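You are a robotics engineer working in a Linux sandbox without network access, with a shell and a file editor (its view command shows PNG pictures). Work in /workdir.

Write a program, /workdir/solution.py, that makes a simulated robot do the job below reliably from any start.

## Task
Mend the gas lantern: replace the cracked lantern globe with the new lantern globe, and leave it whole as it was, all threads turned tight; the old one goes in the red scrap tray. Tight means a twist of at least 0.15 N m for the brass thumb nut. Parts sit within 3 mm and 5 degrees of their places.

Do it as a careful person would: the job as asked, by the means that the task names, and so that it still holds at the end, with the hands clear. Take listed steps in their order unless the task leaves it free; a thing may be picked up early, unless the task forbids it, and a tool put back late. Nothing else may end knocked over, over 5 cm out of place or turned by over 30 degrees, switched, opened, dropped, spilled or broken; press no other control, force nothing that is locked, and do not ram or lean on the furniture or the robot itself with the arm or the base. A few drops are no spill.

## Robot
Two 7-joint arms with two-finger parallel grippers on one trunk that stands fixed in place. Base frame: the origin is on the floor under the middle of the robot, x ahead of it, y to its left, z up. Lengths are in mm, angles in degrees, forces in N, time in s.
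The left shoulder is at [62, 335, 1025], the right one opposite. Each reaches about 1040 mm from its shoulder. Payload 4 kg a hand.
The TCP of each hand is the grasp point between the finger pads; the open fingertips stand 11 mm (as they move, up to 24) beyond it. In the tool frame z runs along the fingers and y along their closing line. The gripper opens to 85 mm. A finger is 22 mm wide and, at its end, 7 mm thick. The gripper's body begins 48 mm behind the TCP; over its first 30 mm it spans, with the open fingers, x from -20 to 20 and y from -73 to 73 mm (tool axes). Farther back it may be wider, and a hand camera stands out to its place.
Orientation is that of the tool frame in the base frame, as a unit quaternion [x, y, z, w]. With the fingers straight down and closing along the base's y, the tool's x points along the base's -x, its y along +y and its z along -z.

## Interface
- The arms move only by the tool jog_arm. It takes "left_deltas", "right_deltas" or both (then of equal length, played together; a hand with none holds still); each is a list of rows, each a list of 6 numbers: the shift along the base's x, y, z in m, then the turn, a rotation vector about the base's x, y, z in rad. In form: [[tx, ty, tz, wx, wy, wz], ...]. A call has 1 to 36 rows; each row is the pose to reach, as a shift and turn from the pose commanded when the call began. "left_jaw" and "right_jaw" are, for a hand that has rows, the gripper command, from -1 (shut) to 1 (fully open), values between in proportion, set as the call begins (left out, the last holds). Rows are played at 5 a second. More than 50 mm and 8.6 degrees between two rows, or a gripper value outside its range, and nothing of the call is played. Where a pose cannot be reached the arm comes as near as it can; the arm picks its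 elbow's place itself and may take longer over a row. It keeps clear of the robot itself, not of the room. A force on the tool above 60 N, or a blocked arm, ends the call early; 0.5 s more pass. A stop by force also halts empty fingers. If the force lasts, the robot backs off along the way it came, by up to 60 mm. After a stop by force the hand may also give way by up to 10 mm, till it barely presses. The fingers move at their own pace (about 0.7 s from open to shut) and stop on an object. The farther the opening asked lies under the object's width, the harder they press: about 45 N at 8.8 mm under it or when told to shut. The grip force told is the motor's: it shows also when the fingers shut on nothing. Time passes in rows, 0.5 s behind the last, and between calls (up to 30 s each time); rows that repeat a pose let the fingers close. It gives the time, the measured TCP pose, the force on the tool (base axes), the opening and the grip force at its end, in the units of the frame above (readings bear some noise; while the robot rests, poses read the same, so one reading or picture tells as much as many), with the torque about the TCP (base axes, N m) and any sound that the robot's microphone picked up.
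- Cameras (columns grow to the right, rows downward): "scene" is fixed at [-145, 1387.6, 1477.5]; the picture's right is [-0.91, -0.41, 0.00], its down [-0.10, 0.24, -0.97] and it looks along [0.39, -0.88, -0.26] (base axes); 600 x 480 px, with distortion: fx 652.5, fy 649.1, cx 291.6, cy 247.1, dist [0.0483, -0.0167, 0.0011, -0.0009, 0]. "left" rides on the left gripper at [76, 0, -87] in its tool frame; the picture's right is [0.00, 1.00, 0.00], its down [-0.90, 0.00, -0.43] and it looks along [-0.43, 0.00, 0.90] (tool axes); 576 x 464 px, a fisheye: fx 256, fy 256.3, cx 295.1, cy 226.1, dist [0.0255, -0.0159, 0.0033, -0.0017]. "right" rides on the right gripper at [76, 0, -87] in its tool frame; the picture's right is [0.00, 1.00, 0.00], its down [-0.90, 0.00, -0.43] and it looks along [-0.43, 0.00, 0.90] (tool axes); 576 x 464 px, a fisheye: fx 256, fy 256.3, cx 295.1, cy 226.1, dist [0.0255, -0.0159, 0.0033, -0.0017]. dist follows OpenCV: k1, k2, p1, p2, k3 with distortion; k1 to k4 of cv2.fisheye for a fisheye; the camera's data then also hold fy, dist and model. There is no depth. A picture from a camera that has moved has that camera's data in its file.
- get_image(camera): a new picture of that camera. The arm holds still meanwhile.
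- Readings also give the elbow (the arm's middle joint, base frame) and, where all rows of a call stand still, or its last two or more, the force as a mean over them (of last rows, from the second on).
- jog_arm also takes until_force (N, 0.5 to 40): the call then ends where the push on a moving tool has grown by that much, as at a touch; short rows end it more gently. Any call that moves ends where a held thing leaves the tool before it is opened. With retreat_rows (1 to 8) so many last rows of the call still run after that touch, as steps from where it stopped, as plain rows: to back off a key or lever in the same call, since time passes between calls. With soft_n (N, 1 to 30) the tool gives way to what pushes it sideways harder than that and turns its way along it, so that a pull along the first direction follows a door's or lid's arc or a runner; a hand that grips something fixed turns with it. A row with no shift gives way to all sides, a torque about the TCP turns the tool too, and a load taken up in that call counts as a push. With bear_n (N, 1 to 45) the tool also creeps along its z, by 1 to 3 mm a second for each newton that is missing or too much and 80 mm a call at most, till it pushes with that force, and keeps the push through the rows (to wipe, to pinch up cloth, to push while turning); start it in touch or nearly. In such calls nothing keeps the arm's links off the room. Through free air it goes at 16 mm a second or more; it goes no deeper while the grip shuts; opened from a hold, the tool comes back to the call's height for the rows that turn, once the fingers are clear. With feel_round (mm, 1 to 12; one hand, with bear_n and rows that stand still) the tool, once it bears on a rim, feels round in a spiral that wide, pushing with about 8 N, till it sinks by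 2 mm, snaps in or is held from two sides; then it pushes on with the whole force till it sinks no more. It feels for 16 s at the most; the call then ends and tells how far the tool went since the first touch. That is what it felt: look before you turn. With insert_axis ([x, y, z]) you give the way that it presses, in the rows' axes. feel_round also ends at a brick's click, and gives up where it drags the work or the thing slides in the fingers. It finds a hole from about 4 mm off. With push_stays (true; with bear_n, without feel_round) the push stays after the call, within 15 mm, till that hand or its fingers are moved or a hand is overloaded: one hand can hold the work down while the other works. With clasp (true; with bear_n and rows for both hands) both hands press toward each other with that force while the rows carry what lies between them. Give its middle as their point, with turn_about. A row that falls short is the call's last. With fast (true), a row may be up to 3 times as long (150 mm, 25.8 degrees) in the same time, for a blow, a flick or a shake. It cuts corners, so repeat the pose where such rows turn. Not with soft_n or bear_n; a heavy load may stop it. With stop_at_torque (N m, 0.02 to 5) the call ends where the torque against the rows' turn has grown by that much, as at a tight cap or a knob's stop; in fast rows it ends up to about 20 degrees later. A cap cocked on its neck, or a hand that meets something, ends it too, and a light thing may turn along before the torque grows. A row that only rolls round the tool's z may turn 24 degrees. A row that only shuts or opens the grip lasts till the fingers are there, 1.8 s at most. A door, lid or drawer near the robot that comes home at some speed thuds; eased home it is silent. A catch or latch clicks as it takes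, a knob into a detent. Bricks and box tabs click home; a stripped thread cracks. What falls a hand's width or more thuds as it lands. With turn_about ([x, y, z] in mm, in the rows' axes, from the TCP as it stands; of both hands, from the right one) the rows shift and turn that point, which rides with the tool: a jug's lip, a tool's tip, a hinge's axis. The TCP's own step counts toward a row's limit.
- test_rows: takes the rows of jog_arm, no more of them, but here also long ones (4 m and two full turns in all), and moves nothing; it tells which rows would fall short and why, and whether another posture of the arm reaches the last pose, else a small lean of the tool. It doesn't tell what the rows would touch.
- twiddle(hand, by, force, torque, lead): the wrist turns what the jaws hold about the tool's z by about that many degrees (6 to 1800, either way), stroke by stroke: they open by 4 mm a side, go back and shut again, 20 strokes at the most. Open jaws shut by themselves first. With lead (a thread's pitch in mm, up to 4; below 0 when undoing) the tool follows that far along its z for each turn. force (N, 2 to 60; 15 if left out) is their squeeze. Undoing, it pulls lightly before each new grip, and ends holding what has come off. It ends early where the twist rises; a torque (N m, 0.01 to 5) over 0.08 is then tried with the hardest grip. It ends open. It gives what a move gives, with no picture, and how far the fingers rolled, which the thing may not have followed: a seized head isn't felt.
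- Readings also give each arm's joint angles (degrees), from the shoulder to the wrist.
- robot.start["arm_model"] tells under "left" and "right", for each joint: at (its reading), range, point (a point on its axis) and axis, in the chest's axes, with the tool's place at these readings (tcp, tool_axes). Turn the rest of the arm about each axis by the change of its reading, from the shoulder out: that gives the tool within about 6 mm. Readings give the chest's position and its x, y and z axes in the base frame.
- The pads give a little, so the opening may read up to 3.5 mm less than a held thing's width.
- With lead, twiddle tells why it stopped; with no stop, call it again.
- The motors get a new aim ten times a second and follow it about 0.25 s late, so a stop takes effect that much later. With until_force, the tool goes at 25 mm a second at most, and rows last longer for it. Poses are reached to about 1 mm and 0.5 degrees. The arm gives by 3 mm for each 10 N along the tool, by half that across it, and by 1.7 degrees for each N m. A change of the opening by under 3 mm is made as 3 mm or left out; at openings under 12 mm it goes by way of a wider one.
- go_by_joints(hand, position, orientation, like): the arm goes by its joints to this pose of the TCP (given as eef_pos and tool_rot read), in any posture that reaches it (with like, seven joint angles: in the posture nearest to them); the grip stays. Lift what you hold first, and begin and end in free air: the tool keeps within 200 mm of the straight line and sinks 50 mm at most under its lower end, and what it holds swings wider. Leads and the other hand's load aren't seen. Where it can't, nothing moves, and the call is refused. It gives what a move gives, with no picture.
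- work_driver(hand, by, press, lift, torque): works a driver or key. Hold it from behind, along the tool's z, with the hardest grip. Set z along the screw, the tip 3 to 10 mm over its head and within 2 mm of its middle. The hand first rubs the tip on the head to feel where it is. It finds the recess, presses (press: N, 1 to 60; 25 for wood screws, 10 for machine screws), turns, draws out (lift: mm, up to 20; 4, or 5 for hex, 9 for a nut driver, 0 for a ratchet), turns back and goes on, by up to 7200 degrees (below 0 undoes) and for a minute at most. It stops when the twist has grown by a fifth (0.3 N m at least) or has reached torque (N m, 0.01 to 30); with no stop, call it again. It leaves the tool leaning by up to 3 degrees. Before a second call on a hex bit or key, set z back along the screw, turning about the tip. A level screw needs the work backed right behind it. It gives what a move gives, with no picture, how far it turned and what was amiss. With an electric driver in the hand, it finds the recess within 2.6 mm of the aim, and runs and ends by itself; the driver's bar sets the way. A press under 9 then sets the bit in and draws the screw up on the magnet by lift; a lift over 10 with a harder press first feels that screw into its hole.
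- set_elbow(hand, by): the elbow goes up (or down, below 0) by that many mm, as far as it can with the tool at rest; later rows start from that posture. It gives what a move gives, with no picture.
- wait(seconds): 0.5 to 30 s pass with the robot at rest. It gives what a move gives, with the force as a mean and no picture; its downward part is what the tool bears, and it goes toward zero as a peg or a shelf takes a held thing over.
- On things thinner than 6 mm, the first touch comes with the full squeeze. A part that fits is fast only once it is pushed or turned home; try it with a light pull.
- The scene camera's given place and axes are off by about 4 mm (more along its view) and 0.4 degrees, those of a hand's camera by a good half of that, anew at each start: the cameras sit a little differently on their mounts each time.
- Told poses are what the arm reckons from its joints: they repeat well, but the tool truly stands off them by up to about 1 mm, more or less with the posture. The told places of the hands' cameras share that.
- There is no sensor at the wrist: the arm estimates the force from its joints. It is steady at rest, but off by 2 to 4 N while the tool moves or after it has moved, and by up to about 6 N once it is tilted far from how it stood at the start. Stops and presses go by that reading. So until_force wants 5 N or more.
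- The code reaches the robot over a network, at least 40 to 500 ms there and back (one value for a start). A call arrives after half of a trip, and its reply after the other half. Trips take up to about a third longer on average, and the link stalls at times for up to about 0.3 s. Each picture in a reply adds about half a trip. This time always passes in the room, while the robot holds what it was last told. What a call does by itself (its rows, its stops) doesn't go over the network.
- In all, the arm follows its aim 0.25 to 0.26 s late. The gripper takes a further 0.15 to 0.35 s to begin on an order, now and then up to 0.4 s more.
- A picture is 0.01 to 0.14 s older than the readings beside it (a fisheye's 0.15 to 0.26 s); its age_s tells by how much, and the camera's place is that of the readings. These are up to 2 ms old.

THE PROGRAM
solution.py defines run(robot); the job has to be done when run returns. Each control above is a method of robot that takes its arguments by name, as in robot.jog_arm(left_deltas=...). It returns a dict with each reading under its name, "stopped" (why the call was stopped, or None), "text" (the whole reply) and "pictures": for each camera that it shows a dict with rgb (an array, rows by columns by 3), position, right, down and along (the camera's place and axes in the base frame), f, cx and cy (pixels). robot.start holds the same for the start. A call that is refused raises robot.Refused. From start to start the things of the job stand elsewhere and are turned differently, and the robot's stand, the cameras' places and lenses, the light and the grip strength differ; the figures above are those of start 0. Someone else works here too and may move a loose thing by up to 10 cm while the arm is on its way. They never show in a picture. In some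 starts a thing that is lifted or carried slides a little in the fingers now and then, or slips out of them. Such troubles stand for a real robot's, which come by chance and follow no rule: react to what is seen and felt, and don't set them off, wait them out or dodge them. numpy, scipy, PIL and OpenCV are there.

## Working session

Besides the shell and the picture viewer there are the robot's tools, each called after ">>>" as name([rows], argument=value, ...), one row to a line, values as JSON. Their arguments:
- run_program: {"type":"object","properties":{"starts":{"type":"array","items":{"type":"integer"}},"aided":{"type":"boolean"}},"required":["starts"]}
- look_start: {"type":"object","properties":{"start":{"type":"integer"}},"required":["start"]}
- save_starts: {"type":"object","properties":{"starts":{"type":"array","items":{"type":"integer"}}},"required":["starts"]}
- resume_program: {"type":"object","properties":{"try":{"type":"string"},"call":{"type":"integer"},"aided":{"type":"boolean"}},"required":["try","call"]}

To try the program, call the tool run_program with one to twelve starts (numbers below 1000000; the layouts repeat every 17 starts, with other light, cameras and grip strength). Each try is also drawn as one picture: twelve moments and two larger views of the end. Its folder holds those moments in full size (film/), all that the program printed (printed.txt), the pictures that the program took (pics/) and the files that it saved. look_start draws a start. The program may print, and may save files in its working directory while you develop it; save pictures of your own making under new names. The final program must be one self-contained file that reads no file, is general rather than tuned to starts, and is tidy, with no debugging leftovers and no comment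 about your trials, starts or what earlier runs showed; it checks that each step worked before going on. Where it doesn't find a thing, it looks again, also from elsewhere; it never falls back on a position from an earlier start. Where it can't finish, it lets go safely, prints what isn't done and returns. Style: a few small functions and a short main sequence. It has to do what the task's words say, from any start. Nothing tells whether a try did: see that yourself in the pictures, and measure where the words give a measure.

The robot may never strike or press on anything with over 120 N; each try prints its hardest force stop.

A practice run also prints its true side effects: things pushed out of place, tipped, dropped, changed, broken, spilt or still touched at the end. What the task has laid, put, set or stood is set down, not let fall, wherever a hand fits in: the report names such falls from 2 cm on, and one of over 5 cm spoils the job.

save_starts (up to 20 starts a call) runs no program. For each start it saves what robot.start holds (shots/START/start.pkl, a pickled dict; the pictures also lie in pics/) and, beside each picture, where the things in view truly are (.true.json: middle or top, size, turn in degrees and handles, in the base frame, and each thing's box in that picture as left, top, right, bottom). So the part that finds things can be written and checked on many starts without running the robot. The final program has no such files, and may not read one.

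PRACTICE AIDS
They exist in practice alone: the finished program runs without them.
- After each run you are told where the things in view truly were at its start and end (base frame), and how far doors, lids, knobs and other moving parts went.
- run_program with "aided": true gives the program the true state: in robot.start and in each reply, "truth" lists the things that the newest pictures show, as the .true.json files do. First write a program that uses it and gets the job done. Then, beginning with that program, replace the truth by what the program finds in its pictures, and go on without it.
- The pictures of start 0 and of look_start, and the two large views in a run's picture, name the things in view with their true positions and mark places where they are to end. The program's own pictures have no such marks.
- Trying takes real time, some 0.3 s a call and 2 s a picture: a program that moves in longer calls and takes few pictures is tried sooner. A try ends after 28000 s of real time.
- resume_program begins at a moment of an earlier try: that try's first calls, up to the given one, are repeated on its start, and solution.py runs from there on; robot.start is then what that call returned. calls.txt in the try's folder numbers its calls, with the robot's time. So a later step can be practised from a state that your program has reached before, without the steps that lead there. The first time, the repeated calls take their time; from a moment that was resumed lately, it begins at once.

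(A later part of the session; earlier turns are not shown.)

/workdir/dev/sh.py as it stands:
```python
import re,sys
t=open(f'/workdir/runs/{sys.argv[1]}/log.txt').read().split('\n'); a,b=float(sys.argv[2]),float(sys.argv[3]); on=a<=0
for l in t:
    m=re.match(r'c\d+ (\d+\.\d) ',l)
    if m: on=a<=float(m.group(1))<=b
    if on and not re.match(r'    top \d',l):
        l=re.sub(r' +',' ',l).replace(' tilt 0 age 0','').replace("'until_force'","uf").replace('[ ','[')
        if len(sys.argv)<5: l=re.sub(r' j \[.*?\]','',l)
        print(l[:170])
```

```bash
cd /workdir; cat dev/prog.py
```

```text
"""Mend the gas lantern: swap its cracked globe for the new one.

The right hand does the work and finds things with its camera; the left hand
steadies the lantern while the nut is turned.  Lengths are in mm, angles in
degrees.  The place of a thing is the middle of its underside.
"""
from dataclasses import dataclass, replace

import cv2
import numpy as np
from scipy.spatial.transform import Rotation


class Mishap(Exception):
    """A step did not go as it should and has to be tried again."""


@dataclass(frozen=True)
class Part:
    name: str
    outline: tuple              # its rims as seen from above: (height, radius)
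    seat: float                 # its height over the bench when it is laid on the lantern
    grip: float                 # the TCP's height over its underside when it is held
    width: float                # the opening when it is held
    spot: float                 # how far beside the lantern it waits
    thread: float = 0           # how far it screws down from its seat
    lean: float = 0             # the hand leans to stay off the lantern's rod
    tint: complex = None
    distinct: float = .7        # the score that tells it from the lantern's own rims
    play: tuple = (5, 5, 12)    # how far round it is sought in the fingers

    @property
    def radius(self):
        return max(radius for _, radius in self.outline)

    @property
    def height(self):
        return self.outline[0][0]

    @property
    def jaw(self):
        return self.width + 20


NUT = Part('nut', ((16, 3.25), (16, 13.6)), 204, 27, 27, 210, thread=6, tint=.22 + .48j, play=(0, 0, 12))
HOOD = Part('hood', ((24, 3.25), (24, 15), (0, 44.4)), 174, 37, 29, 115, tint=0j)
NEW_GLOBE = Part('new globe', ((68, 29), (68, 26), (0, 26)), 112, 48, 57.5, 310, lean=30, distinct=.92)
OLD_GLOBE = replace(NEW_GLOBE, name='cracked globe', lean=35)
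COLLAR = ((16, 8),)                         # the rim that shows on an upturned nut

ROD, TIGHT_NUT, WAIST = 209, 198, 116       # heights over the bench
CANISTER, WAIST_WIDTH = 108, 70             # diameters
ROD_TIP = ((ROD, 1.7), (ROD, 3.3))
LANTERN_TOPS = (ROD_TIP + ((118, 35.2), (112, 30)),     # bare, with a globe on, with the hood on
                ((ROD, 3.3), (180, 29), (180, 26), (112, 26)),
                ROD_TIP + ((198, 15), (174, 44.4)))
PITCH, STROKE, TIGHT = 1, 300, .25          # mm a turn, degrees a stroke, N m
TRAY_SIDE, TRAY_RIM, TRAY_FLOOR = 130, 22, 4
PURPLE, RED = .25 - .45j, .66 + 0j
NOMINAL_BENCH = 860                         # its true height is measured by touch

SHUT_TIPS = 24.3                            # shut fingertips stand this far beyond the TCP
CAMERA = np.array([76., 0, -87])            # in the tool frame
STANDBY = np.array([330., 380, 1200])
HOLD_HEADING, HOLD_LEAN = 125, -66
TIPPING_HEADING = -45                       # leaves room to lay the right hand nearly flat
BESIDE = np.array([-10., -220, 0])          # from the lantern to the right hand's part of the bench
DETOURS = np.array([[0, -320, 0], [-20, -220, 0], [0, -110, 0], [-70, 0, 0], [0, 110, 0], [0, 220, 0]])
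BERTH, HEADROOM = 112, 22                   # a carried part's way round the lantern's axis, and over things
SURE = .72                                  # an outline with this score is really there
TRIES = 6


# ---------------------------------------------------------------- geometry

def up(height):
    return np.array([0., 0., height])


def apart(a, b):
    """Level distance."""
    return np.linalg.norm((a - b)[..., :2], axis=-1)


def bearing(vector):
    return np.degrees(np.arctan2(vector[1], vector[0]))


def attitude(heading, lean):
    """Fingers down and the camera toward heading, then the fingers tipped that way by lean."""
    return Rotation.from_euler('xyz', [180, -lean, heading], degrees=True)


def circle(height, radius, count=32):
    angles = np.linspace(0, 2 * np.pi, count + 1)
    return np.c_[radius * np.cos(angles), radius * np.sin(angles), np.full(count + 1, height)]


def lattice(span, step):
    """Points that fill a box of these half sizes, as an array over x, y and z."""
    axes = [np.arange(-(half // step), half // step + 1) * step for half in span]
    return np.stack(np.meshgrid(*axes, indexing='ij'), -1)


def footprint(heading, lean):
    """Level offsets from the TCP that the gripper's body, the camera and the wrist cover."""
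    blocks = (((20, 80, 0), up(-55)), ((30, 30, 0), CAMERA), ((40, 40, 0), up(-150)))
    bulk = np.vstack([middle + lattice(span, 10).reshape(-1, 3) for span, middle in blocks])
    return attitude(heading, lean).apply(bulk) * [1, 1, 0]


# ------------------------------------------------------------------ vision

def pixels(picture, points):
    """Where points show in a fisheye picture, as column + 1j * row."""
    axes = np.array([picture['right'], picture['down'], picture['along']])
    x, y, z = np.moveaxis((points - picture['position']) @ axes.T, -1, 0)
    off_axis = np.hypot(x, y) + 1e-9
    angle = np.arctan2(off_axis, z)
    scale = angle * np.polyval([*picture['dist'][::-1], 1], angle ** 2) / off_axis
    return picture['cx'] + picture['f'] * scale * x + 1j * (picture['cy'] + picture['fy'] * scale * y)


def sample(image, at):
    return cv2.remap(image, at.real.astype(np.float32), at.imag.astype(np.float32), cv2.INTER_LINEAR)


def tints(picture, points):
    """Colours at a grid of points, whatever the brightness: log R/G + 1j * log G/B."""
    red, green, blue = cv2.split(np.log(sample(picture['rgb'], pixels(picture, points)) + 15.))
    return red - green + 1j * (green - blue)


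def edges(picture):
    """Strength and doubled direction of the edges, evened out for local contrast."""
    red, green, blue = cv2.split(np.log(picture['rgb'].astype(np.float32) + 15))
    layers = np.dstack([(red + 2 * green + blue) / 4, blue - red, 2 * (green - red)])
    layers = cv2.GaussianBlur(layers, (0, 0), .7)
    slope = (cv2.Scharr(layers, -1, 1, 0) + 1j * cv2.Scharr(layers, -1, 0, 1)) / 32
    contrast = cv2.GaussianBlur((abs(slope) ** 2).sum(2), (0, 0), 2.5) + .012 ** 2
    field = (slope ** 2).sum(2) / contrast
    field /= np.sqrt(abs(field) + 1e-9)
    return np.dstack([field.real, field.imag]).astype(np.float32)


def rim_scores(picture, field, rim, places):
    """How well the picture's edges run along a rim put at each of the places."""
    at = pixels(picture, places[:, None] + circle(*rim, 32 if rim[1] > 5 else 16))
    tangent = np.exp(2j * np.angle(np.gradient(at, axis=1)))
    edge = sample(field, at)
    return -(edge[..., 0] * tangent.real + edge[..., 1] * tangent.imag).mean(1)


def anywhere(places):
    return True


def fit(picture, outline, guess, span, allowed=anywhere):
    """The allowed place within span of guess where an outline fits best, and its score."""
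    field = edges(picture)
    step = np.linalg.norm(guess + up(outline[0][0]) - picture['position']) / picture['f']
    for _ in range(3):
        places = guess + lattice(span, step).reshape(-1, 3)
        scores = np.hstack([allowed(some) * np.mean([rim_scores(picture, field, rim, some) for rim in outline], 0)
                            for some in np.array_split(places, len(places) // 20000 + 1)])
        guess = places[scores.argmax()]
        span, step = np.sign(span) * step * 1.5, step / 3
    return guess, scores.max()


def sight(picture, part, guess, span, allowed=anywhere, sure=SURE):
    """The part's place within span of guess, or None if it is not to be seen there."""
    place, score = fit(picture, part.outline, guess, span, allowed)
    top = tints(picture, place + circle(part.height, 9)[None])
    right_colour = part.tint is None or np.median(abs(top - part.tint)) < .2
    return place if score > sure and right_colour else None


def cluttered(picture, points):
    """For each row of points, the share that shows lantern or leaflet rather than bench or tray."""
    tint = tints(picture, points)
    return np.mean((tint.real < .12) | (tint.imag < -.15), axis=1)


def patches(plan, mask):
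    """Each patch of a mask over a grid of points: its middle, its sides and the bearing of the shorter."""
    step = plan[1, 0, 0] - plan[0, 0, 0]
    mask = cv2.medianBlur(mask.astype(np.uint8), 5)
    for border in cv2.findContours(mask, cv2.RETR_EXTERNAL, cv2.CHAIN_APPROX_SIMPLE)[0]:
        (column, row), sides, angle = cv2.minAreaRect(border)
        yield plan[0, 0] + [step * row, step * column, 0], step * np.sort(sides), 90 * (sides[0] < sides[1]) - angle


def best_patch(picture, tint, size, guess):
    """The patch of a colour, on the level of guess, that is nearest in size: its middle and its misfit."""
    plan = guess + lattice((260, 360, 0), 2)[:, :, 0]
    mask = abs(tints(picture, plan) - tint) < .17
    found = [(middle, abs(sides - size).max()) for middle, sides, _ in patches(plan, mask)]
    return min(found, key=lambda candidate: candidate[1], default=(guess, size))


def brass(picture, bench):
    """The nut on the bench under the camera, however it lies: its place and, if on its side, its axis."""
    plan = np.array([*picture['position'][:2], bench + 13]) + lattice((130, 150, 0), 1)[:, :, 0]
    tint = tints(picture, plan)
    wood = np.median(tint.imag[tint.real >= np.median(tint.real)])
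    for middle, (short, long), axis in patches(plan, tint.imag > wood + .11):
        top = tints(picture, middle + circle(0, 6)[None])
        yellow = np.median(top.real) < .24 and np.median(top.imag) > wood + .15
        if yellow and short > 12 and 23 < long < 35 and cluttered(picture, middle + circle(-13, 24)[None]) < .6:
            return middle - up(13), axis if short < .8 * long else None


def bare_bench(picture, middle):
    """A grid of points round middle, and how much bare wood surrounds each."""
    plan = middle + lattice((120, 190, 0), 2)[:, :, 0]
    tint = tints(picture, plan)
    shade = np.log(sample(picture['rgb'], pixels(picture, plan))[..., 1] + 15.)
    wood = np.median(tint.real) + 1j * np.median(tint.imag)
    bare = (abs(tint - wood) < .1) & (abs(shade - np.median(shade)) < .3)
    bare = np.pad(cv2.medianBlur(bare.astype(np.uint8), 21), 1)
    return plan, 2 * cv2.distanceTransform(bare, cv2.DIST_L2, 5)[1:-1, 1:-1]


# -------------------------------------------------------------------- arms

class Arm:
    def __init__(self, robot, name):
        self.robot, self.name = robot, name
        self.side = 1 if name == 'left' else -1
        self.shoulder = np.array([62., 335 * self.side, 1025])
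        self.load = self.lost = None
        self.read(robot.start)

    def read(self, reply):
        """Take in the readings.  The heading is counted on through whole turns of the wrist."""
        self.position = np.array(reply[f'{self.name}_eef_pos'], float)
        self.rotation = Rotation.from_quat(reply[f'{self.name}_tool_rot'])
        self.width = reply[f'{self.name}_width']
        ahead, across, along = self.rotation.as_matrix().T
        rough = self.outward(self.position) - self.side * reply[f'{self.name}_joint angles'][6]
        self.heading = rough + (bearing(across) + 90 - rough + 180) % 360 - 180
        self.lean = np.degrees(np.arctan2(ahead[2], -along[2]))

    def outward(self, place):
        """The heading with the wrist in the middle of its range."""
        return bearing(place - self.shoulder)

    def move(self, shift=np.zeros(3), heading=None, lean=None, jaw=None, step=35, turn=7.5, **stops):
        """Turn the tool and take it through one or more shifts; tell whether the move was stopped."""
        now = np.array([self.heading, self.lean])
        change = np.array([now[0] if heading is None else heading, now[1] if lean is None else lean]) - now
        if np.linalg.norm(change) > 36 * turn:
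            self.move(shift / 2, *(now + change / 2), jaw=jaw, step=step)
            return self.move(shift / 2, heading, lean, step=step)
        origin = attitude(*now) if lean is None else self.rotation
        way = np.vstack([np.zeros(3), shift])
        marks = np.r_[0, np.linalg.norm(np.diff(way, axis=0), axis=1).cumsum()]
        count = min(36, 1 + int(max(marks[-1] / step, np.linalg.norm(change) / turn)))
        rows, last = [], np.zeros(3)
        for share in np.arange(1, count + 1) / count:
            short = (attitude(*(now + share * change)) * origin.inv()).as_rotvec()
            long = short * (1 - 2 * np.pi / max(np.linalg.norm(short), 1e-9))
            last = min(short, long, key=lambda way: np.linalg.norm(way - last))
            rows.append([*(np.interp(share * marks[-1], marks, axis) / 1000 for axis in way.T), *last])
        orders = {f'{self.name}_deltas': rows, **stops}
        if jaw is not None:
            orders[f'{self.name}_jaw'] = min(1, jaw / 42.5 - 1)
            self.load = None
        reply = self.robot.jog_arm(**orders)
        self.read(reply)
        if self.load and (self.width < self.load.width - 8 or 'left the tool' in reply['text']):
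            self.lost, self.load = self.load, None
            raise Mishap(f'the {self.lost.name} slipped out')
        if reply['stopped'] and not stops:
            raise Mishap(f'the {self.name} arm was stopped')
        return bool(reply['stopped'])

    def go(self, position, heading=None, lean=None, **options):
        return self.move(position - self.position, heading, lean, **options)

    def feel(self, position):
        """Creep toward a position; tell whether something is in the way.  A single stop may be mere friction."""
        return all(self.go(position, step=3, until_force=6) for _ in range(2))

    def grasp(self, part):
        self.move(jaw=0)
        if abs(self.width - part.width) > 5:
            raise Mishap(f'the fingers missed the {part.name}')


# ----------------------------------------------------------------- the job

class Mender:
    def __init__(self, robot):
        self.robot = robot
        self.left, self.right = Arm(robot, 'left'), Arm(robot, 'right')
        self.picture = robot.start['pictures']['right']
        self.camera_error = np.zeros(3)
        self.in_hand = np.zeros(3)      # the held part's place in the tool frame
        self.places = {}                # where each part was last known to be
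        self.blocked = []               # places on the bench that would not take a part
        ahead = np.array([self.right.position[0] + 200, 0, NOMINAL_BENCH])
        self.lantern = best_patch(self.picture, PURPLE, CANISTER, ahead + up(50))[0] - up(50)
        self.tray = best_patch(robot.start['pictures']['left'], RED, TRAY_SIDE, self.lantern)[0]

    def attempt(self, step, *arguments):
        """Do a step, starting over with an empty hand when it goes wrong."""
        for _ in range(TRIES):
            try:
                self.let_go()
                step(*arguments)
                return True
            except (Mishap, self.robot.Refused) as mishap:
                print(f'Mishap: {mishap}.')
        return False

    # Looking

    def overhead(self, place):
< truncated lines 322-416 >
...reach - 15)):
            raise Mishap('the nut was not felt')
        height = arm.position[2] - reach
        self.rise()
        return height

    def calibrate(self):
        """Work out how the camera sits on the hand from views of the nut from all sides."""
        arm, nut = self.right, self.lantern + up(TIGHT_NUT)
        terms, seen = [], []
        for turn, back in ((70, 1), (0, 1), (-70, 1), (-150, 0), (-50, 0), (50, 0), (150, 0)):
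            heading = arm.outward(nut) + turn
            camera = attitude(heading, 0).apply(CAMERA) * [1, 1, 0]
            arm.go(nut + up(50) - back * camera, heading, 0, jaw=NUT.jaw)
            place = sight(self.snap(), NUT, nut, (10, 10, 0))
            if place is None:
                raise Mishap('the nut was lost from sight')
            ray = place + up(NUT.height) - self.picture['position']
            along_ray = np.c_[np.eye(2), -ray[:2] / ray[2]]
            terms.append(np.c_[np.eye(2), -along_ray @ arm.rotation.as_matrix()])
            seen.append(place[:2])
        solution, misfit = np.linalg.lstsq(np.vstack(terms), np.hstack(seen), rcond=None)[:2]
        if misfit[0] > 10:
            raise Mishap('the views of the nut disagree')
        self.camera_error += solution[2:]

    def survey(self):
        """Learn where everything is before anything is taken apart."""
        self.stand_off()
        self.lantern[2] = self.felt_bench()
        self.calibrate()
        self.places = {part: self.lantern + up(part.seat) for part in (NUT, HOOD, OLD_GLOBE)}
        self.places[NEW_GLOBE] = self.lantern + BESIDE
        self.find(NEW_GLOBE)
        self.find_tray()

    # The left hand

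    def steady(self):
        """Take hold of the lantern by the gallery under its globe."""
        self.stand_off()
        forward = attitude(HOLD_HEADING, HOLD_LEAN).apply([0, 0, 1])
        for gap, height, lean in ((200, 60, -50), (60, 0, HOLD_LEAN), (60, 0, HOLD_LEAN), (3, 0, HOLD_LEAN)):
            position = self.find_lantern() + up(WAIST + height) - gap * forward
            self.left.go(position, HOLD_HEADING, lean, step=max(15, gap / 5))
        self.left.move(jaw=0)
        if abs(self.left.width - WAIST_WIDTH) > 5:
            raise Mishap('the left hand missed the lantern')

    def stand_off(self):
        """Take the left hand off the lantern and out of the way."""
        arm = self.left
        arm.move(jaw=85)
        if apart(arm.position, self.lantern) < 100:
            back = arm.rotation.apply([0, 0, -1])
            arm.move(60 * back, step=20)
            arm.move(140 * back + up(60), HOLD_HEADING, -50)
        arm.go(STANDBY, HOLD_HEADING, -20)

    # Taking and putting

    def held_place(self):
        return self.right.position + self.right.rotation.apply(self.in_hand)

    def tcp_for(self, place):
        """The TCP's position that has the held part at a place."""
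        return place - self.right.rotation.apply(self.in_hand)

    def gauge(self, part, play):
        """See how the part sits in the fingers; tell whether it sits upright."""
        arm = self.right
        place, _ = fit(self.snap(), part.outline, self.held_place(), play)
        place = sight(self.picture, part, place, (3, 3, 0))
        if place is not None:
            self.in_hand = arm.rotation.inv().apply(place - arm.position)
        return place is not None

    def route(self, part, start, goal):
        """Places from above start to above goal that keep a part just clear of all it passes."""
        way = np.linspace(start, goal, 60)
        ends = [apart(end, self.lantern) - 1 for end in (start, goal) if not self.on_lantern(end)]
        things = [(self.lantern, min([BERTH + part.lean, *ends]), ROD), (self.tray, TRAY_SIDE, TRAY_RIM)]
        for other, place in self.others_on_bench(part).items():
            things.append((place, other.radius + part.radius + 45, other.height))
        tops = [height * (apart(way, place) < reach) for place, reach, height in things]
        way[:, 2] = self.lantern[2] + np.max(tops, axis=0) + HEADROOM
        return way

    def heading_for(self, part, start, goal):
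        """The heading that keeps the hand's bulk best off the lantern and the leaflet along a route."""
        way, easiest = self.route(part, start, goal), self.right.outward((start + goal) / 2)
        turns = np.arange(-4, 5) * 15 if part.lean else np.arange(-9, 10) * 15
        shadows = np.array([footprint(easiest + turn, part.lean) for turn in turns]) + up(self.lantern[2])
        trouble = np.zeros(len(turns))
        for x, y, _ in way[way[:, 2] < self.lantern[2] + ROD]:
            below = shadows + [x, y, 0]
            close = np.mean(apart(below, self.lantern) < 85, axis=1)
            trouble = np.maximum(trouble, close + cluttered(self.picture, below))
        return easiest + turns[np.argmin(trouble + abs(turns) / 5000)]

    def reach_for(self, part, goal):
        """Find a part and shut the fingers on it, in a way that suits its goal."""
        arm, place = self.right, self.find(part)
        arm.go(self.overhead(place), self.heading_for(part, place, goal), part.lean, jaw=part.jaw)
        arm.go(place + up(part.grip + 40))
        closer = sight(self.snap(), part, place, (12, 12, 0), sure=.6)
        if closer is None:
            raise Mishap(f'the {part.name} is no longer where it was')
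        if not self.on_lantern(place):
            place = closer
        arm.go(place + up(part.grip + 40))
        arm.feel(place + up(part.grip))
        if arm.position[2] > place[2] + part.grip + 4:
            raise Mishap(f'the way to the {part.name} is blocked')
        arm.grasp(part)
        self.in_hand = arm.rotation.inv().apply(place - arm.position)

    def take(self, part, goal):
        """Lift a part a little from wherever it is."""
        arm = self.right
        self.reach_for(part, goal)
        self.gauge(part, (6, 6, 0))
        arm.load, gripped_at = part, arm.position
        if arm.feel(gripped_at + up(HEADROOM)):
            arm.go(gripped_at)
            arm.load = None
            raise Mishap(f'the {part.name} is stuck')

    def bring(self, part, goal):
        """Carry a part to above a goal, low over the bench so that it cannot fall far."""
        arm = self.right
        if arm.load:
            arm.move(heading=self.heading_for(part, self.held_place(), goal))
        else:
            self.take(part, goal)
        way = self.tcp_for(self.route(part, self.held_place(), goal))
        arm.go(way[0], step=10)
        arm.go(way)
        self.places[part] = goal

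    def lower(self, place):
        """Let the held part down on a place; tell how far off that level it came to rest."""
        touched = self.right.feel(self.tcp_for(place - up(10)))
        return abs(self.held_place()[2] - place[2]) if touched else np.inf

    def set_down(self, part, place):
        self.bring(part, place)
        if self.lower(place) > 14:
            self.blocked.append(place)
            raise Mishap(f'the {part.name} found no room to stand')
        self.right.move(jaw=part.jaw)
        self.rise()

    def free_spot(self, part):
        """The place on bare bench that is nearest to a part's own spot."""
        middle = self.lantern + BESIDE
        plan, room = bare_bench(self.look(middle), middle)
        margins = [room - part.radius - 12, apart(plan, self.lantern) - BERTH, 0 * room]
        margins += [apart(plan, place) - 70 for place in self.blocked]
        for other, place in self.others_on_bench(part).items():
            seen = self.sight_on_bench(other) if apart(place, middle) < 200 else None
            self.places[other] = place if seen is None else seen
            margins.append(apart(plan, self.places[other]) - max(part.radius + other.radius + 25, 85))
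        merit = np.min(margins, axis=0) - apart(plan, self.lantern - [0, part.spot, 0]) / 10
        return plan.reshape(-1, 3)[merit.argmax()]

    def park(self, part):
        self.set_down(part, self.free_spot(part))

    def scrap(self, part):
        self.set_down(part, self.find_tray())
        if apart(self.find(part), self.find_tray()) > TRAY_SIDE / 2:
            raise Mishap(f'the {part.name} is not in the tray')

    def seat(self, part):
        """Put a part on the lantern, feeling round a little if it does not go down."""
        arm, lift = self.right, up(ROD + 12 - part.seat)
        place = self.find_lantern() + up(part.seat)
        self.bring(part, place)
        for nudge in np.vstack([np.zeros((2, 3)), circle(0, 1.4, 6)[1:]]):
            arm.go(self.tcp_for(place + lift))
            if not self.gauge(part, part.play):
                raise Mishap(f'the {part.name} sits askew in the fingers')
            arm.go(self.tcp_for(place + nudge + lift))
            if self.lower(place + nudge) < 3:
                break
        else:
            raise Mishap(f'the {part.name} does not go down on its seat')
        arm.move(jaw=part.jaw)
        if apart(self.find(part), self.lantern) > 3:
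            raise Mishap(f'the {part.name} is off its seat')

    def let_go(self):
        """Empty the right hand, setting down what it still holds, and lift it clear."""
        arm = self.right
        if arm.load:
            self.park(arm.load)
        elif arm.width > 5 and arm.position[2] < self.overhead(arm.position)[2] - 3:
            arm.move(jaw=arm.width + 20)
        self.rise()

    # The nut

    def regrip_nut(self, turn):
        """Grip the nut anew, with the wrist this far from the middle of its range."""
        arm = self.right
        arm.move(jaw=NUT.width + 11)
        arm.move(heading=arm.outward(arm.position) + turn, turn=23)
        arm.grasp(NUT)

    def unscrew(self):
        """Turn the nut till a light pull finds it free."""
        arm = self.right
        for _ in range(14):
            self.regrip_nut(-STROKE / 2)
            arm.move(up(PITCH * STROKE / 360), arm.heading + STROKE, turn=12)
            height = arm.position[2]
            arm.move(up(4), step=2)
            if arm.position[2] > height + 2.5:
                return
            arm.move(up(-4))
        raise Mishap('the nut does not come off')

    def tighten(self):
        """Run the nut down the rod and turn it till it stands firm against the torque."""
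        arm = self.right
        for _ in range(6):
            self.regrip_nut(STROKE / 2)
            arm.move(up(-3))
            if arm.move(up(-PITCH * STROKE / 360), arm.heading - STROKE, turn=23, stop_at_torque=.4):
                break
            arm.move(up(3))
        for _ in range(6):
            reply = self.robot.twiddle(hand='right', by=720, force=15, torque=TIGHT, lead=PITCH)
            arm.read(reply)
            if 'torque asked for' in reply['text'] and abs(reply['fingers rolled']) < 10:
                return
        raise Mishap('the nut does not get tight')

    def spot_nut(self):
        """Find the nut by its colour and see from straight above how it lies."""
        for picture in self.views(self.places[NUT]):
            found = brass(picture, self.lantern[2])
            if found and apart(found[0], picture['position']) > 15:
                found = brass(self.look(found[0]), self.lantern[2])
            if found:
                self.places[NUT] = found[0]
                return found
        raise Mishap('the nut was not found')

    def nut_upright(self, place):
        self.right.go(place + up(70))
        place = sight(self.snap(), NUT, place, (12, 12, 0))
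        return place is not None and fit(self.picture, COLLAR, place, (2, 2, 0))[1] < .3

    def shift_nut(self, place, goal, before, after):
        """Move the nut with the fingertips, while the hand goes from one heading and lean to another."""
        arm, (heading, lean) = self.right, before
        self.in_hand = np.array([-lean / 7, 0, SHUT_TIPS])
        arm.go(self.overhead(place), heading, lean, jaw=NUT.jaw)
        arm.go(self.tcp_for(place + up(120)), step=10)
        arm.feel(self.tcp_for(place + up(5)))
        arm.move(jaw=0)
        way = self.tcp_for(self.route(NUT, place, goal) + up(5))
        arm.go(way[0], step=10)
        arm.go(way)
        arm.go(goal + up(55), *after)
        self.lower(goal)
        arm.move(jaw=NUT.jaw)
        self.places[NUT] = goal

    def stand_up_nut(self):
        """Bring a nut that has fallen to its spot, and tip it by quarter turns till it stands upright."""
        goal = self.free_spot(NUT)
        for _ in range(10):
            place, axis = self.spot_nut()
            skew = 0 if axis is None else (axis - TIPPING_HEADING + 45) % 180 - 45
            if apart(place, goal) > 25:
                slanted = self.heading_for(replace(NUT, lean=40), place, goal), 40
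                self.shift_nut(place, goal, slanted, slanted)
            elif abs(skew) > 15:
                self.shift_nut(place, goal, (TIPPING_HEADING + skew, 0), (TIPPING_HEADING, 0))
            elif axis is None and self.nut_upright(place):
                return
            else:
                self.shift_nut(place, goal, (TIPPING_HEADING, -25), (TIPPING_HEADING, 65))
        raise Mishap('the nut does not stand upright')

    def nut_on_rod(self):
        """Tell whether the nut is on the lantern; on the bench, see to it that it is upright."""
        self.stand_off()
        if self.right.lost == NUT and self.seek_on_lantern(NUT) is None:
            self.stand_up_nut()
        self.right.lost = None
        return self.on_lantern(self.find(NUT))

    def take_off_nut(self):
        if self.nut_on_rod():
            self.steady()
            self.reach_for(NUT, self.lantern + up(NUT.seat))
            self.unscrew()
            self.let_go()
            self.park(NUT)
            self.stand_off()

    def screw_on_nut(self):
        if not self.nut_on_rod():
            self.seat(NUT)
        self.steady()
        self.reach_for(NUT, self.lantern + up(NUT.seat))
        self.tighten()
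        self.let_go()
        if abs(self.felt_bench() - self.lantern[2]) > 2:
            raise Mishap('the nut is not as far down as it was')

    def withdraw(self):
        self.stand_off()
        self.right.go(self.lantern + [-160, -100, 320], 0, 0)


def run(robot):
    mender = Mender(robot)
    steps = (
        ('find the things', mender.survey),
        ('make room beside the lantern', mender.park, NEW_GLOBE),
        ('take off the nut', mender.take_off_nut),
        ('take off the hood', mender.park, HOOD),
        ('put the cracked globe in the tray', mender.scrap, OLD_GLOBE),
        ('fit the new globe', mender.seat, NEW_GLOBE),
        ('put the hood back', mender.seat, HOOD),
        ('screw the nut tight', mender.screw_on_nut),
    )
    for number, (_, *step) in enumerate(steps):
        if not mender.attempt(*step):
            print('Not done:', '; '.join(name for name, *_ in steps[number:]))
            break
    if not mender.attempt(mender.withdraw):
        print('Not done: take the hands clear')
```

```bash
cd /workdir; python dev/sh.py 025_start13 290 345; cat dev/exp5.py; cat dev/wrap.py
```

```text
c6 290.2 r [420.8 -280.6 1126.7] h8 l-0 w 85.3 F [1.5 1.6 0.8] 
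 pic 2 call 7
 sight new globe (130, 150, 0) [503.2 -356. 859.4] 0.99 err [-0.8 1. -0.6]
c8 293.6 r [441.2 -92.6 1127.5] h33 l0 w 85.3 F [3. 0.6 -0.6] 
 pic 3 call 9
c10 295.8 r [513.7 -158.2 1127.7] h22 l0 w 85.3 F [0.7 1.5 1.2] 
 pic 4 call 11
#### spot [81.3 -82. 0. ] 0.0 true [81.5 -82.9 13.6] 90 93.0
c12 298.4 r [587.3 -132.7 1127.5] h61 l40 w 47.2 F [0.6 2.2 -1.6] 
c13 302.4 r [581.6 -141.6 1001.8] h61 l40 w 47.2 F [1.4 3.5 -0.1] 
c14 309.4 r [581. -143.2 906.3] h61 l40 w 47.2 F [2.3 2.5 -2.5] {uf: 6} STOP 
c15 310.7 r [581.3 -142.1 903.1] h61 l40 w 47.2 F [1.7 3. -0.5] {uf: 6} STOP 
c16 312.6 r [581.1 -142.9 904.2] h61 l40 w 0.0 F [0.8 2.1 1.1] 
c17 313.5 r [581.8 -142.1 908.1] h61 l40 w 0.0 F [0.9 2.5 -2.1] STOP stopped in row 1 (right hand): the held thing left the tool; the commanded pose is now the measured o
#### Mishap: the right arm was stopped.
c18 315.7 r [581.8 -141.9 1127.2] h61 l40 w 0.0 F [2.3 3.4 -1.8] 
c19 316.5 l [330.2 380.3 1200.3] h125 l-20 w 85.3 F [-0.3 0.4 0.1] 
c20 317.3 l [330.2 380.3 1200.3] h125 l-20 w 85.3 F [-0.1 0.4 0. ] 
c21 319.4 r [441.6 -91.7 1127.8] h33 l0 w 84.8 F [1.7 1.3 0.2] 
 pic 5 call 22
 top tip [504.4 -50.1 859.4] 1.06 ('err', array([-1.6, -0.1]), 0)
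 sight nut (5, 5, 6) None 1.05 true [593. -126. 865.] tilt 90 age 0
c23 321.8 r [419.1 -281. 1127.3] h8 l-0 w 84.8 F [0.8 3.5 -0.2] 
 pic 6 call 24
 sight new globe (130, 150, 0) [503.2 -355.3 859.4] 0.96 err [-0.8 1.7 -0.6]
c25 324.2 r [516.1 -159.8 1127.6] h21 l-0 w 84.8 F [0.2 0.2 0.1] 
 pic 7 call 26
#### spot [87.4 -73. 0. ] 0.0 true [88.6 -75.9 13.6] 90 93.0
c27 326.9 r [591.7 -122.2 1126.3] h61 l40 w 46.8 F [2.3 2.5 -1.2] 
c28 330.1 r [586.3 -133.3 1002.2] h62 l41 w 46.8 F [2. 2.4 0.1] 
c29 337.2 r [585.5 -133.3 906.3] h61 l40 w 46.8 F [0.7 0.6 -0.7] {uf: 6} STOP 
c30 338.5 r [586.1 -133.7 906.7] h61 l40 w 46.8 F [-0.6 1.6 0.5] {uf: 6} STOP 
c31 340.4 r [586.1 -133.1 906. ] h61 l40 w 0.0 F [1.3 1.3 0.6] 
c32 341.4 r [586.2 -133.2 907.5] h61 l40 w 0.0 F [1.5 1.9 -0.6] STOP stopped in row 1 (right hand): the held thing left the tool; the commanded pose is now the measured o
#### Mishap: the right arm was stopped.
c33 343.4 r [585.8 -132.7 1127.5] h61 l40 w 0.0 F [0.2 2.6 -2.4] 
c34 344.2 l [330. 379.9 1200.1] h125 l-20 w 85.3 F [-1.2 0.4 0.2] 
c35 345.0 l [330. 379.9 1200.1] h125 l-20 w 85.3 F [-1. 0.4 0.2] 

def run(robot):
    p = _Proxy(robot); m = Mender.__new__(Mender); _S['m'] = m
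    m.robot = p; m.left, m.right = Arm(p, 'left'), Arm(p, 'right'); m.camera_error = np.array(CAM); m.in_hand = np.zeros(3); m.blocked = []
    m.lantern = np.array(LANTERN); m.tray = np.array(TRAY); m.places = {part: m.lantern + up(part.seat) for part in (NUT, HOOD, OLD_GLOBE)}
    m.places[NEW_GLOBE] = np.array(GLOBE); m.right.lost = NUT
    _spot = Mender.spot_nut
    def spot(s):
        r = _spot(s); t = _T['brass thumb nut']; print('spot', r[0] - s.lantern, r[1], 'true', np.array(t['centre']) - s.lantern, t['tilt'], t['yaw']); return r
    Mender.spot_nut = spot
    m.attempt(m.take_off_nut)


# ---- development wrapper
import pickle, time as _time
np.set_printoptions(suppress=True, precision=1)
_LOG = open('log.txt', 'w'); _say = print; _T = {}; _S = dict(t=0, n=0, step='', m=None, low=[])
_H = {'nut': 8, 'hood': 12, 'new globe': 34, 'cracked globe': 34}
_N = {'nut': 'brass thumb nut', 'hood': 'lantern hood', 'new globe': 'new lantern globe', 'cracked globe': 'cracked lantern globe'}
def _log(*a): _say(*a, file=_LOG, flush=True)
def print(*a): _say(f"[{_S['t']:.0f} {_S['step']}]", *a); _log('####', *a)
def _true(name):
    t = _T.get(_N[name])
    return '' if t is None else (np.array(t['centre']) - up(_H[name]), t['tilt'], round(_S['t'] - t['at']))
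class _Proxy:
    def __init__(s, r): s.r = r; s.start = r.start; s.Refused = r.Refused; s.calls = 0; s.note(r.start)
    def note(s, rep):
        _S['t'] = rep.get('time_s', _S['t'])
        if 'right_eef_pos' in rep: s.last = rep
        for t in rep.get('truth') or []:
            if 'centre' in t: _T[t['name']] = dict(t, at=_S['t'])
    def __getattr__(s, name):
        def call(**kw):
            s.calls += 1
            rep = getattr(s.r, name)(**kw); s.note(rep)
            if name == 'get_image':
                _S['n'] += 1; p = rep['pictures'][kw['camera']]
                pickle.dump(dict(pic={k: v for k, v in p.items() if k != 'rgb'}, truth=dict(_T), err=_S['m'].camera_error if _S['m'] else 0,
                                 read={k: v for k, v in s.last.items() if k not in ('pictures', 'truth')}), open(f"q{_S['n']:03d}.pkl", 'wb'))
                cv2.imwrite(f"q{_S['n']:03d}.png", p['rgb'][..., ::-1]); _log(f"  pic {_S['n']} call {s.calls}")
                return rep
            h = 'left' if 'left_deltas' in kw or kw.get('hand') == 'left' else 'right'
            m = Rotation.from_quat(rep[h + '_tool_rot']).as_matrix().T
            extra = [l for l in rep['text'].split('\n') if not l.startswith(('time_s', 'left_', 'right_', 'chest', 'right joints', 'left joints', 'taken', 'stops so far'))]
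            _log(f"c{s.calls} {rep['time_s']} {h[0]}", np.array(rep[h + '_eef_pos']), f"h{(bearing(m[1]) + 270) % 360 - 180:.0f} l{np.degrees(np.arctan2(m[0][2], -m[2][2])):.0f}",
                 'w', rep[h + '_width'], 'F', np.array(rep[h + '_wrist_force']), 'j', np.round(rep[h + '_joint angles']).astype(int),
                 {k: v for k, v in kw.items() if 'deltas' not in k and 'jaw' not in k} or '', 'STOP' if rep['stopped'] else '',
                 ' | '.join(e for e in extra if 'changed by as much' not in e)[:200])
            return rep
        return call
_fit, _sight, _run, _attempt, _init = fit, sight, run, Mender.attempt, Mender.__init__
def fit(picture, outline, *a):
    place, score = _fit(picture, outline, *a); _S['score'] = score
    if outline in LANTERN_TOPS or outline == ROD_TIP:
        g = _T.get('purple gas lantern')
        _log('    top', LANTERN_TOPS.index(outline) if outline != ROD_TIP else 'tip', place, f'{score:.2f}', '' if not g or outline != ROD_TIP else ('err', (place - g['centre'])[:2], g['tilt']))
    return place, score
def sight(picture, part, *a, **k):
    place = _sight(picture, part, *a, **k); t = _true(part.name)
    _log('    sight', part.name, a[1], place, f"{_S['score']:.2f}", '' if not t else f'true {t[0]} tilt {t[1]} age {t[2]}' if place is None else f'err {place - t[0]} tilt {t[1]} age {t[2]}')
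    if place is not None: _S['low'].append((round(_S['score'] - k.get('sure', SURE), 2), part.name, _S['n']))
    return place
def attempt(s, step, *a):
    _S['step'] = step.__name__ + ' ' + ' '.join(getattr(x, 'name', None) or x.__name__ for x in a); _log('==', _S['step'])
    def logged(*a):
        try: step(*a)
        except Mishap as m:
            if 'slipped' in str(m): print('TCP', s.right.position - s.lantern)
            raise
    return _attempt(s, logged, *a)
_gauge = Mender.gauge
def gauge(s, part, play):
    a = s.right.rotation.apply(s.in_hand); ok = _gauge(s, part, play); d = s.right.rotation.apply(s.in_hand) - a; _log('    gauge', part.name, d, ok)
    if np.linalg.norm(d) > 4: print('SLIDE', d)
    return ok
Mender.gauge = gauge
def init(s, r): _init(s, r); _S['m'] = s
_lower = Mender.lower
def lower(s, place):
    name = s.right.load.name if s.right.load else 'loose nut'; r = _lower(s, place); _log('    lower', name, place - s.lantern, f'{r:.1f} signed {s.right.position[2] - s.tcp_for(place)[2]:.1f}')
    if r > 3 and s.on_lantern(place): print('MISS', round(r, 1))
    return r
Mender.attempt, Mender.__init__, Mender.lower = attempt, init, lower
def run(robot):
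    p = _Proxy(robot); _run(p); m = _S['m']
    print('cam', m.camera_error, 'bench', round(m.lantern[2], 1), 'pics', _S['n'], 'margins', [(float(a), b, c) for a, b, c in sorted(_S['low'])[:2]], 'cpu', round(_time.process_time()))
```

```bash
cd /workdir; sed -n 318,420p dev/prog.py
```

```text
    # Looking

    def overhead(self, place):
        """The TCP's position over a place at which the hand and its load clear the lantern."""
        hang = -self.right.rotation.apply(self.in_hand)[2] if self.right.load else 0
        return np.array([*place[:2], self.lantern[2] + ROD + max(hang, 37) + HEADROOM])

    def rise(self):
        if self.right.position[2] < self.overhead(self.right.position)[2] - 3:
            self.right.go(self.overhead(self.right.position))

    def snap(self):
        picture = self.robot.get_image(camera='right')['pictures']['right']
        position = picture['position'] + self.right.rotation.apply(self.camera_error)
        self.picture = {**picture, 'position': position}
        return self.picture

    def look(self, place):
        """A picture from straight above a place."""
        arm = self.right
        lean = arm.load.lean if arm.load else 30 * (apart(place, arm.shoulder) > 640)
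        camera = attitude(arm.outward(place), lean).apply(CAMERA)
        self.rise()
        arm.go(self.overhead(place - camera), arm.outward(place), lean, jaw=None if arm.load else 85)
        return self.snap()

    def views(self, place):
        """Pictures of a place, first from above it and then from elsewhere."""
        others = sorted(self.lantern + DETOURS, key=lambda other: apart(other, place))
        return (self.look(spot) for spot in [place, *others])

    def on_lantern(self, place):
        return place[2] > self.lantern[2] + WAIST / 2

    def others_on_bench(self, part):
        return {other: place for other, place in self.places.items()
                if other != part and not self.on_lantern(place)}

    def find_lantern(self):
        for picture in self.views(self.lantern):
            for reach in (12, 120):
                fits = [fit(picture, top, self.lantern, (reach, reach, 0)) for top in LANTERN_TOPS]
                place, score = max(fits, key=lambda found: found[1])
                if score > SURE:
                    if apart(place, picture['position']) > 12:
                        picture = self.look(place)
                    self.lantern = fit(picture, ROD_TIP, place, (4, 4, 0))[0]
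                    return self.lantern
        raise Mishap('the lantern was not found')

    def find_tray(self):
        """Look at the tray from a little short of it, so that the fingers do not hide it."""
        outward = self.tray - self.right.shoulder
        for picture in self.views(self.tray - 150 * outward / np.linalg.norm(outward)):
            rim = np.array([*self.tray[:2], self.lantern[2] + TRAY_RIM])
            middle, misfit = best_patch(picture, RED, TRAY_SIDE, rim)
            if misfit < 25:
                self.tray = middle - up(TRAY_RIM - TRAY_FLOOR)
                return self.tray
        raise Mishap('the tray was not found')

    def sight_on_bench(self, part):
        """The part's place on the stretch of bench that the last picture shows, or None."""
        def allowed(places):
            free = [apart(places, place) > other.radius for other, place in self.others_on_bench(part).items()]
            around = places[:, None] + circle(0, part.radius + 8, 8)
            return np.all([*free, cluttered(self.picture, around) < .6], axis=0)

        below = np.array([*self.picture['position'][:2], self.lantern[2]])
        return sight(self.picture, part, below, (130, 150, 0), allowed)

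    def seek_on_bench(self, part):
        for _ in self.views(self.places[part]):
            place = self.sight_on_bench(part)
            if place is not None and apart(place, self.picture['position']) > 40:
                place = sight(self.look(place), part, place, (8, 8, 0))
            if place is not None:
                return place

    def seek_on_lantern(self, part):
        seat = self.find_lantern() + up(part.seat - part.thread / 2)
        return sight(self.picture, part, seat, (5, 5, part.thread), sure=part.distinct)

    def find(self, part):
        """Look for a part, first where it was last known to be."""
        searches = (self.seek_on_lantern, self.seek_on_bench)
        for seek in searches if self.on_lantern(self.places[part]) else reversed(searches):
            place = seek(part)
            if place is not None:
                self.places[part] = place
                return place
        raise Mishap(f'the {part.name} was not found')

    def felt_bench(self):
        """The bench's height, as a touch on the top of the tight nut gives it."""
        arm, reach = self.right, TIGHT_NUT + NUT.height + SHUT_TIPS
        arm.go(self.overhead(self.find_lantern()), jaw=0)
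        if not arm.feel(self.lantern + up(reach - 15)):
            raise Mishap('the nut was not felt')
        height = arm.position[2] - reach
        self.rise()
        return height
```

```bash
cd /workdir; ls runs | tail -8; ls runs/025_start13 runs/025_start13/film | head -80; grep -n "shift\|spot\|Mishap" runs/025_start13/log.txt | head -40; python dev/sh.py 025_start13 345 420
```

```text
021_start21
022_start13
022_start21
022_start27
022_start32
023_start21
024_start13
025_start13
runs/025_start13:
calls.txt
film
film.png
log.txt
pics
printed.txt
q001.pkl
q001.png
q002.pkl
q002.png
q003.pkl
q003.png
q004.pkl
q004.png
q005.pkl
q005.png
q006.pkl
q006.png
q007.pkl
q007.png
q008.pkl
q008.png
q009.pkl
q009.png
q010.pkl
q010.png
q011.pkl
q011.png
q012.pkl
q012.png
q013.pkl
q013.png
q014.pkl
q014.png
q015.pkl
q015.png
q016.pkl
q016.png
q017.pkl
q017.png
q018.pkl
q018.png
q019.pkl
q019.png
q020.pkl
q020.png
q021.pkl
q021.png
q022.pkl
q022.png
q023.pkl
q023.png
q024.pkl
q024.png
q025.pkl
q025.png
q026.pkl
q026.png
q027.pkl
q027.png
q028.pkl
q028.png
q029.pkl
q029.png
q030.pkl
q030.png
q031.pkl
q031.png
q032.pkl
q032.png
q033.pkl
q033.png
q034.pkl
q034.png
q035.pkl
q035.png
q036.pkl
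q036.png
q037.pkl
19:#### spot [ 81.3 -82.    0. ] 0.0 true [ 81.5 -82.9  13.6] 90 93.0
26:#### Mishap: the right arm was stopped.
42:#### spot [ 87.4 -73.    0. ] 0.0 true [ 88.6 -75.9  13.6] 90 93.0
49:#### Mishap: the right arm was stopped.
65:#### spot [ 88.8 -67.4   0. ] 0.0 true [ 90.6 -68.1  13.6] 90 91.0
87:#### spot [ 89.4 -65.3   0. ] 0.0 true [ 91.6 -66.1  13.6] 90 90.0
105:#### spot [ 88.6 -76.4   0. ] 3.8140792846679688 true [ 90.6 -77.1  13.6] 90 83.0
112:#### Mishap: the right arm was stopped.
128:#### spot [ 89.7 -70.3   0. ] 0.0 true [ 91.6 -71.1  13.6] 90 90.0
146:#### spot [ 89.1 -82.1   0. ] 0.0 true [ 89.6 -82.1  13.6] 90 -100.0
164:#### spot [ 89.3 -74.9   0. ] 0.0 true [ 91.6 -75.1  13.6] 90 -90.0
172:#### Mishap: the right arm was stopped.
188:#### spot [ 90.9 -72.    0. ] 0.0 true [ 92.3 -72.4  13.6] 90 -90.0
196:#### Mishap: the right arm was stopped.
212:#### spot [ 88.9 -67.4   0. ] 0.0 true [ 91.3 -67.9  13.6] 90 -90.0
234:#### spot [ 91.2 -64.8   0. ] 0.0 true [ 91.3 -66.9  13.6] 90 -90.0
252:#### spot [ 89.8 -77.1   0. ] 0.0 true [ 91.3 -77.9  13.6] 90 -93.0
270:#### spot [ 89.8 -72.5   0. ] 0.0 true [ 91.3 -73.9  13.6] 90 -90.0
278:#### Mishap: the right arm was stopped.
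c35 345.0 l [330. 379.9 1200.1] h125 l-20 w 85.3 F [-1. 0.4 0.2] 
c36 347.2 r [440.6 -91.6 1128. ] h33 l0 w 85.3 F [1.5 1. 0.7] 
 pic 8 call 37
 top tip [505.4 -49.9 859.4] 1.08 ('err', array([-0.6, 0.1]), 0)
 sight nut (5, 5, 6) None 1.09 true [596. -118. 865.] tilt 90 age 0
c38 349.4 r [419.5 -282.4 1126.7] h8 l-0 w 85.3 F [2.3 1.6 0. ] 
 pic 9 call 39
 sight new globe (130, 150, 0) [503.5 -355.5 859.4] 0.99 err [-0.5 1.5 -0.6]
c40 352.6 r [521.6 -150. 1127.4] h22 l0 w 85.3 F [1.8 1.6 1.7] 
 pic 10 call 41
#### spot [88.8 -67.4 0. ] 0.0 true [90.6 -68.1 13.6] 90 91.0
c42 355.8 r [593.9 -117.6 1126.6] h62 l40 w 47.2 F [0.8 2.3 -1.8] 
c43 359.0 r [589.5 -127.1 1002.6] h62 l40 w 47.2 F [0.7 1.6 -0.2] 
c44 365.9 r [587.5 -126.7 909.8] h62 l40 w 47.2 F [1. 1. -1.6] {uf: 6} STOP 
c45 367.2 r [588.2 -127.4 910.3] h62 l40 w 47.2 F [0.2 3. -0.5] {uf: 6} STOP 
c46 369.1 r [588.8 -127.2 910.1] h62 l40 w 0.0 F [2.3 3.2 -0.8] 
c47 369.9 r [588.3 -127.4 909.6] h62 l40 w 0.0 F [2.5 2.1 0.4] 
c48 371.7 r [499.1 -269. 907.1] h62 l40 w 0.0 F [1.2 2.8 -2.7] 
c49 372.5 r [505.9 -259.9 914.2] h62 l40 w 0.0 F [0.9 1.8 -2.8] 
c50 375.6 r [501.9 -266.5 885.6] h62 l40 w 0.0 F [1.7 1.2 -0.5] {uf: 6} STOP 
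c51 376.8 r [501.9 -266.7 885.6] h62 l40 w 0.0 F [1.9 1.9 -0.7] {uf: 6} STOP 
 lower loose nut [0. -210. 0.] 3.9 signed 3.9
c52 378.2 r [502.4 -266.7 885.7] h62 l40 w 47.7 F [1.9 2.2 -0.5] 
c53 380.2 r [501.8 -266.5 1127.1] h62 l39 w 47.7 F [2.4 2.1 -0.7] 
c54 382.8 r [430.4 -272.1 1128.1] h10 l1 w 85.3 F [1.7 1.8 1.5] 
 pic 11 call 55
c56 383.8 r [410.7 -282.1 1126.2] h9 l-0 w 85.3 F [1.5 3.2 1.2] 
 pic 12 call 57
c58 385.2 r [434.4 -186.4 1127.2] h21 l-0 w 85.3 F [1.2 1.2 -0.1] 
 pic 13 call 59
c60 386.7 r [526.1 -144.8 1127.5] h22 l-0 w 85.3 F [0.3 1.4 0.2] 
 pic 14 call 61
#### spot [89.4 -65.3 0. ] 0.0 true [91.6 -66.1 13.6] 90 90.0
c62 389.1 r [595.1 -114.5 1127.9] h62 l40 w 47.2 F [0.7 2.2 -1.5] 
c63 392.3 r [589.2 -125.8 1001.4] h62 l40 w 47.2 F [2.2 1.9 -1. ] 
c64 399.2 r [588.6 -125.6 911.6] h61 l40 w 47.2 F [-0.5 1.9 -1.1] {uf: 6} STOP 
c65 400.4 r [589. -125.6 912. ] h61 l40 w 47.2 F [0. 2.8 -1.4] {uf: 6} STOP 
c66 401.8 r [589.3 -124.7 911.7] h62 l40 w 0.0 F [1.9 3.2 -1.9] 
c67 402.6 r [589.4 -125.4 910.7] h62 l40 w 0.0 F [1.6 2.9 3.1] 
c68 404.4 r [499.7 -270.3 907.2] h62 l40 w 0.0 F [2. 2.5 -0.8] 
c69 405.2 r [506.4 -259.7 914. ] h62 l40 w 0.0 F [2.6 1.8 -1.8] 
c70 408.3 r [501.8 -266.4 885.3] h62 l40 w 0.0 F [1.1 2.4 -0.6] {uf: 6} STOP 
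c71 409.5 r [502. -266.4 885.2] h62 l40 w 0.0 F [1.3 2.4 -1.1] {uf: 6} STOP 
 lower loose nut [0. -210. 0.] 3.5 signed 3.5
c72 411.1 r [501.8 -266.2 885.5] h62 l40 w 47.7 F [2.1 2.3 -1.5] 
c73 413.1 r [501.3 -265.9 1127.4] h62 l40 w 47.7 F [1.8 1.8 -4.3] 
c74 415.6 r [430.7 -272.8 1127.6] h9 l0 w 85.3 F [2.9 2.1 0.6] 
 pic 15 call 75
c76 418.3 r [523.6 -155.9 1128.1] h22 l-0 w 85.3 F [1.5 0.4 0.2] 
 pic 16 call 77
#### spot [88.6 -76.4 0. ] 3.8140792846679688 true [90.6 -77.1 13.6] 90 83.0
```

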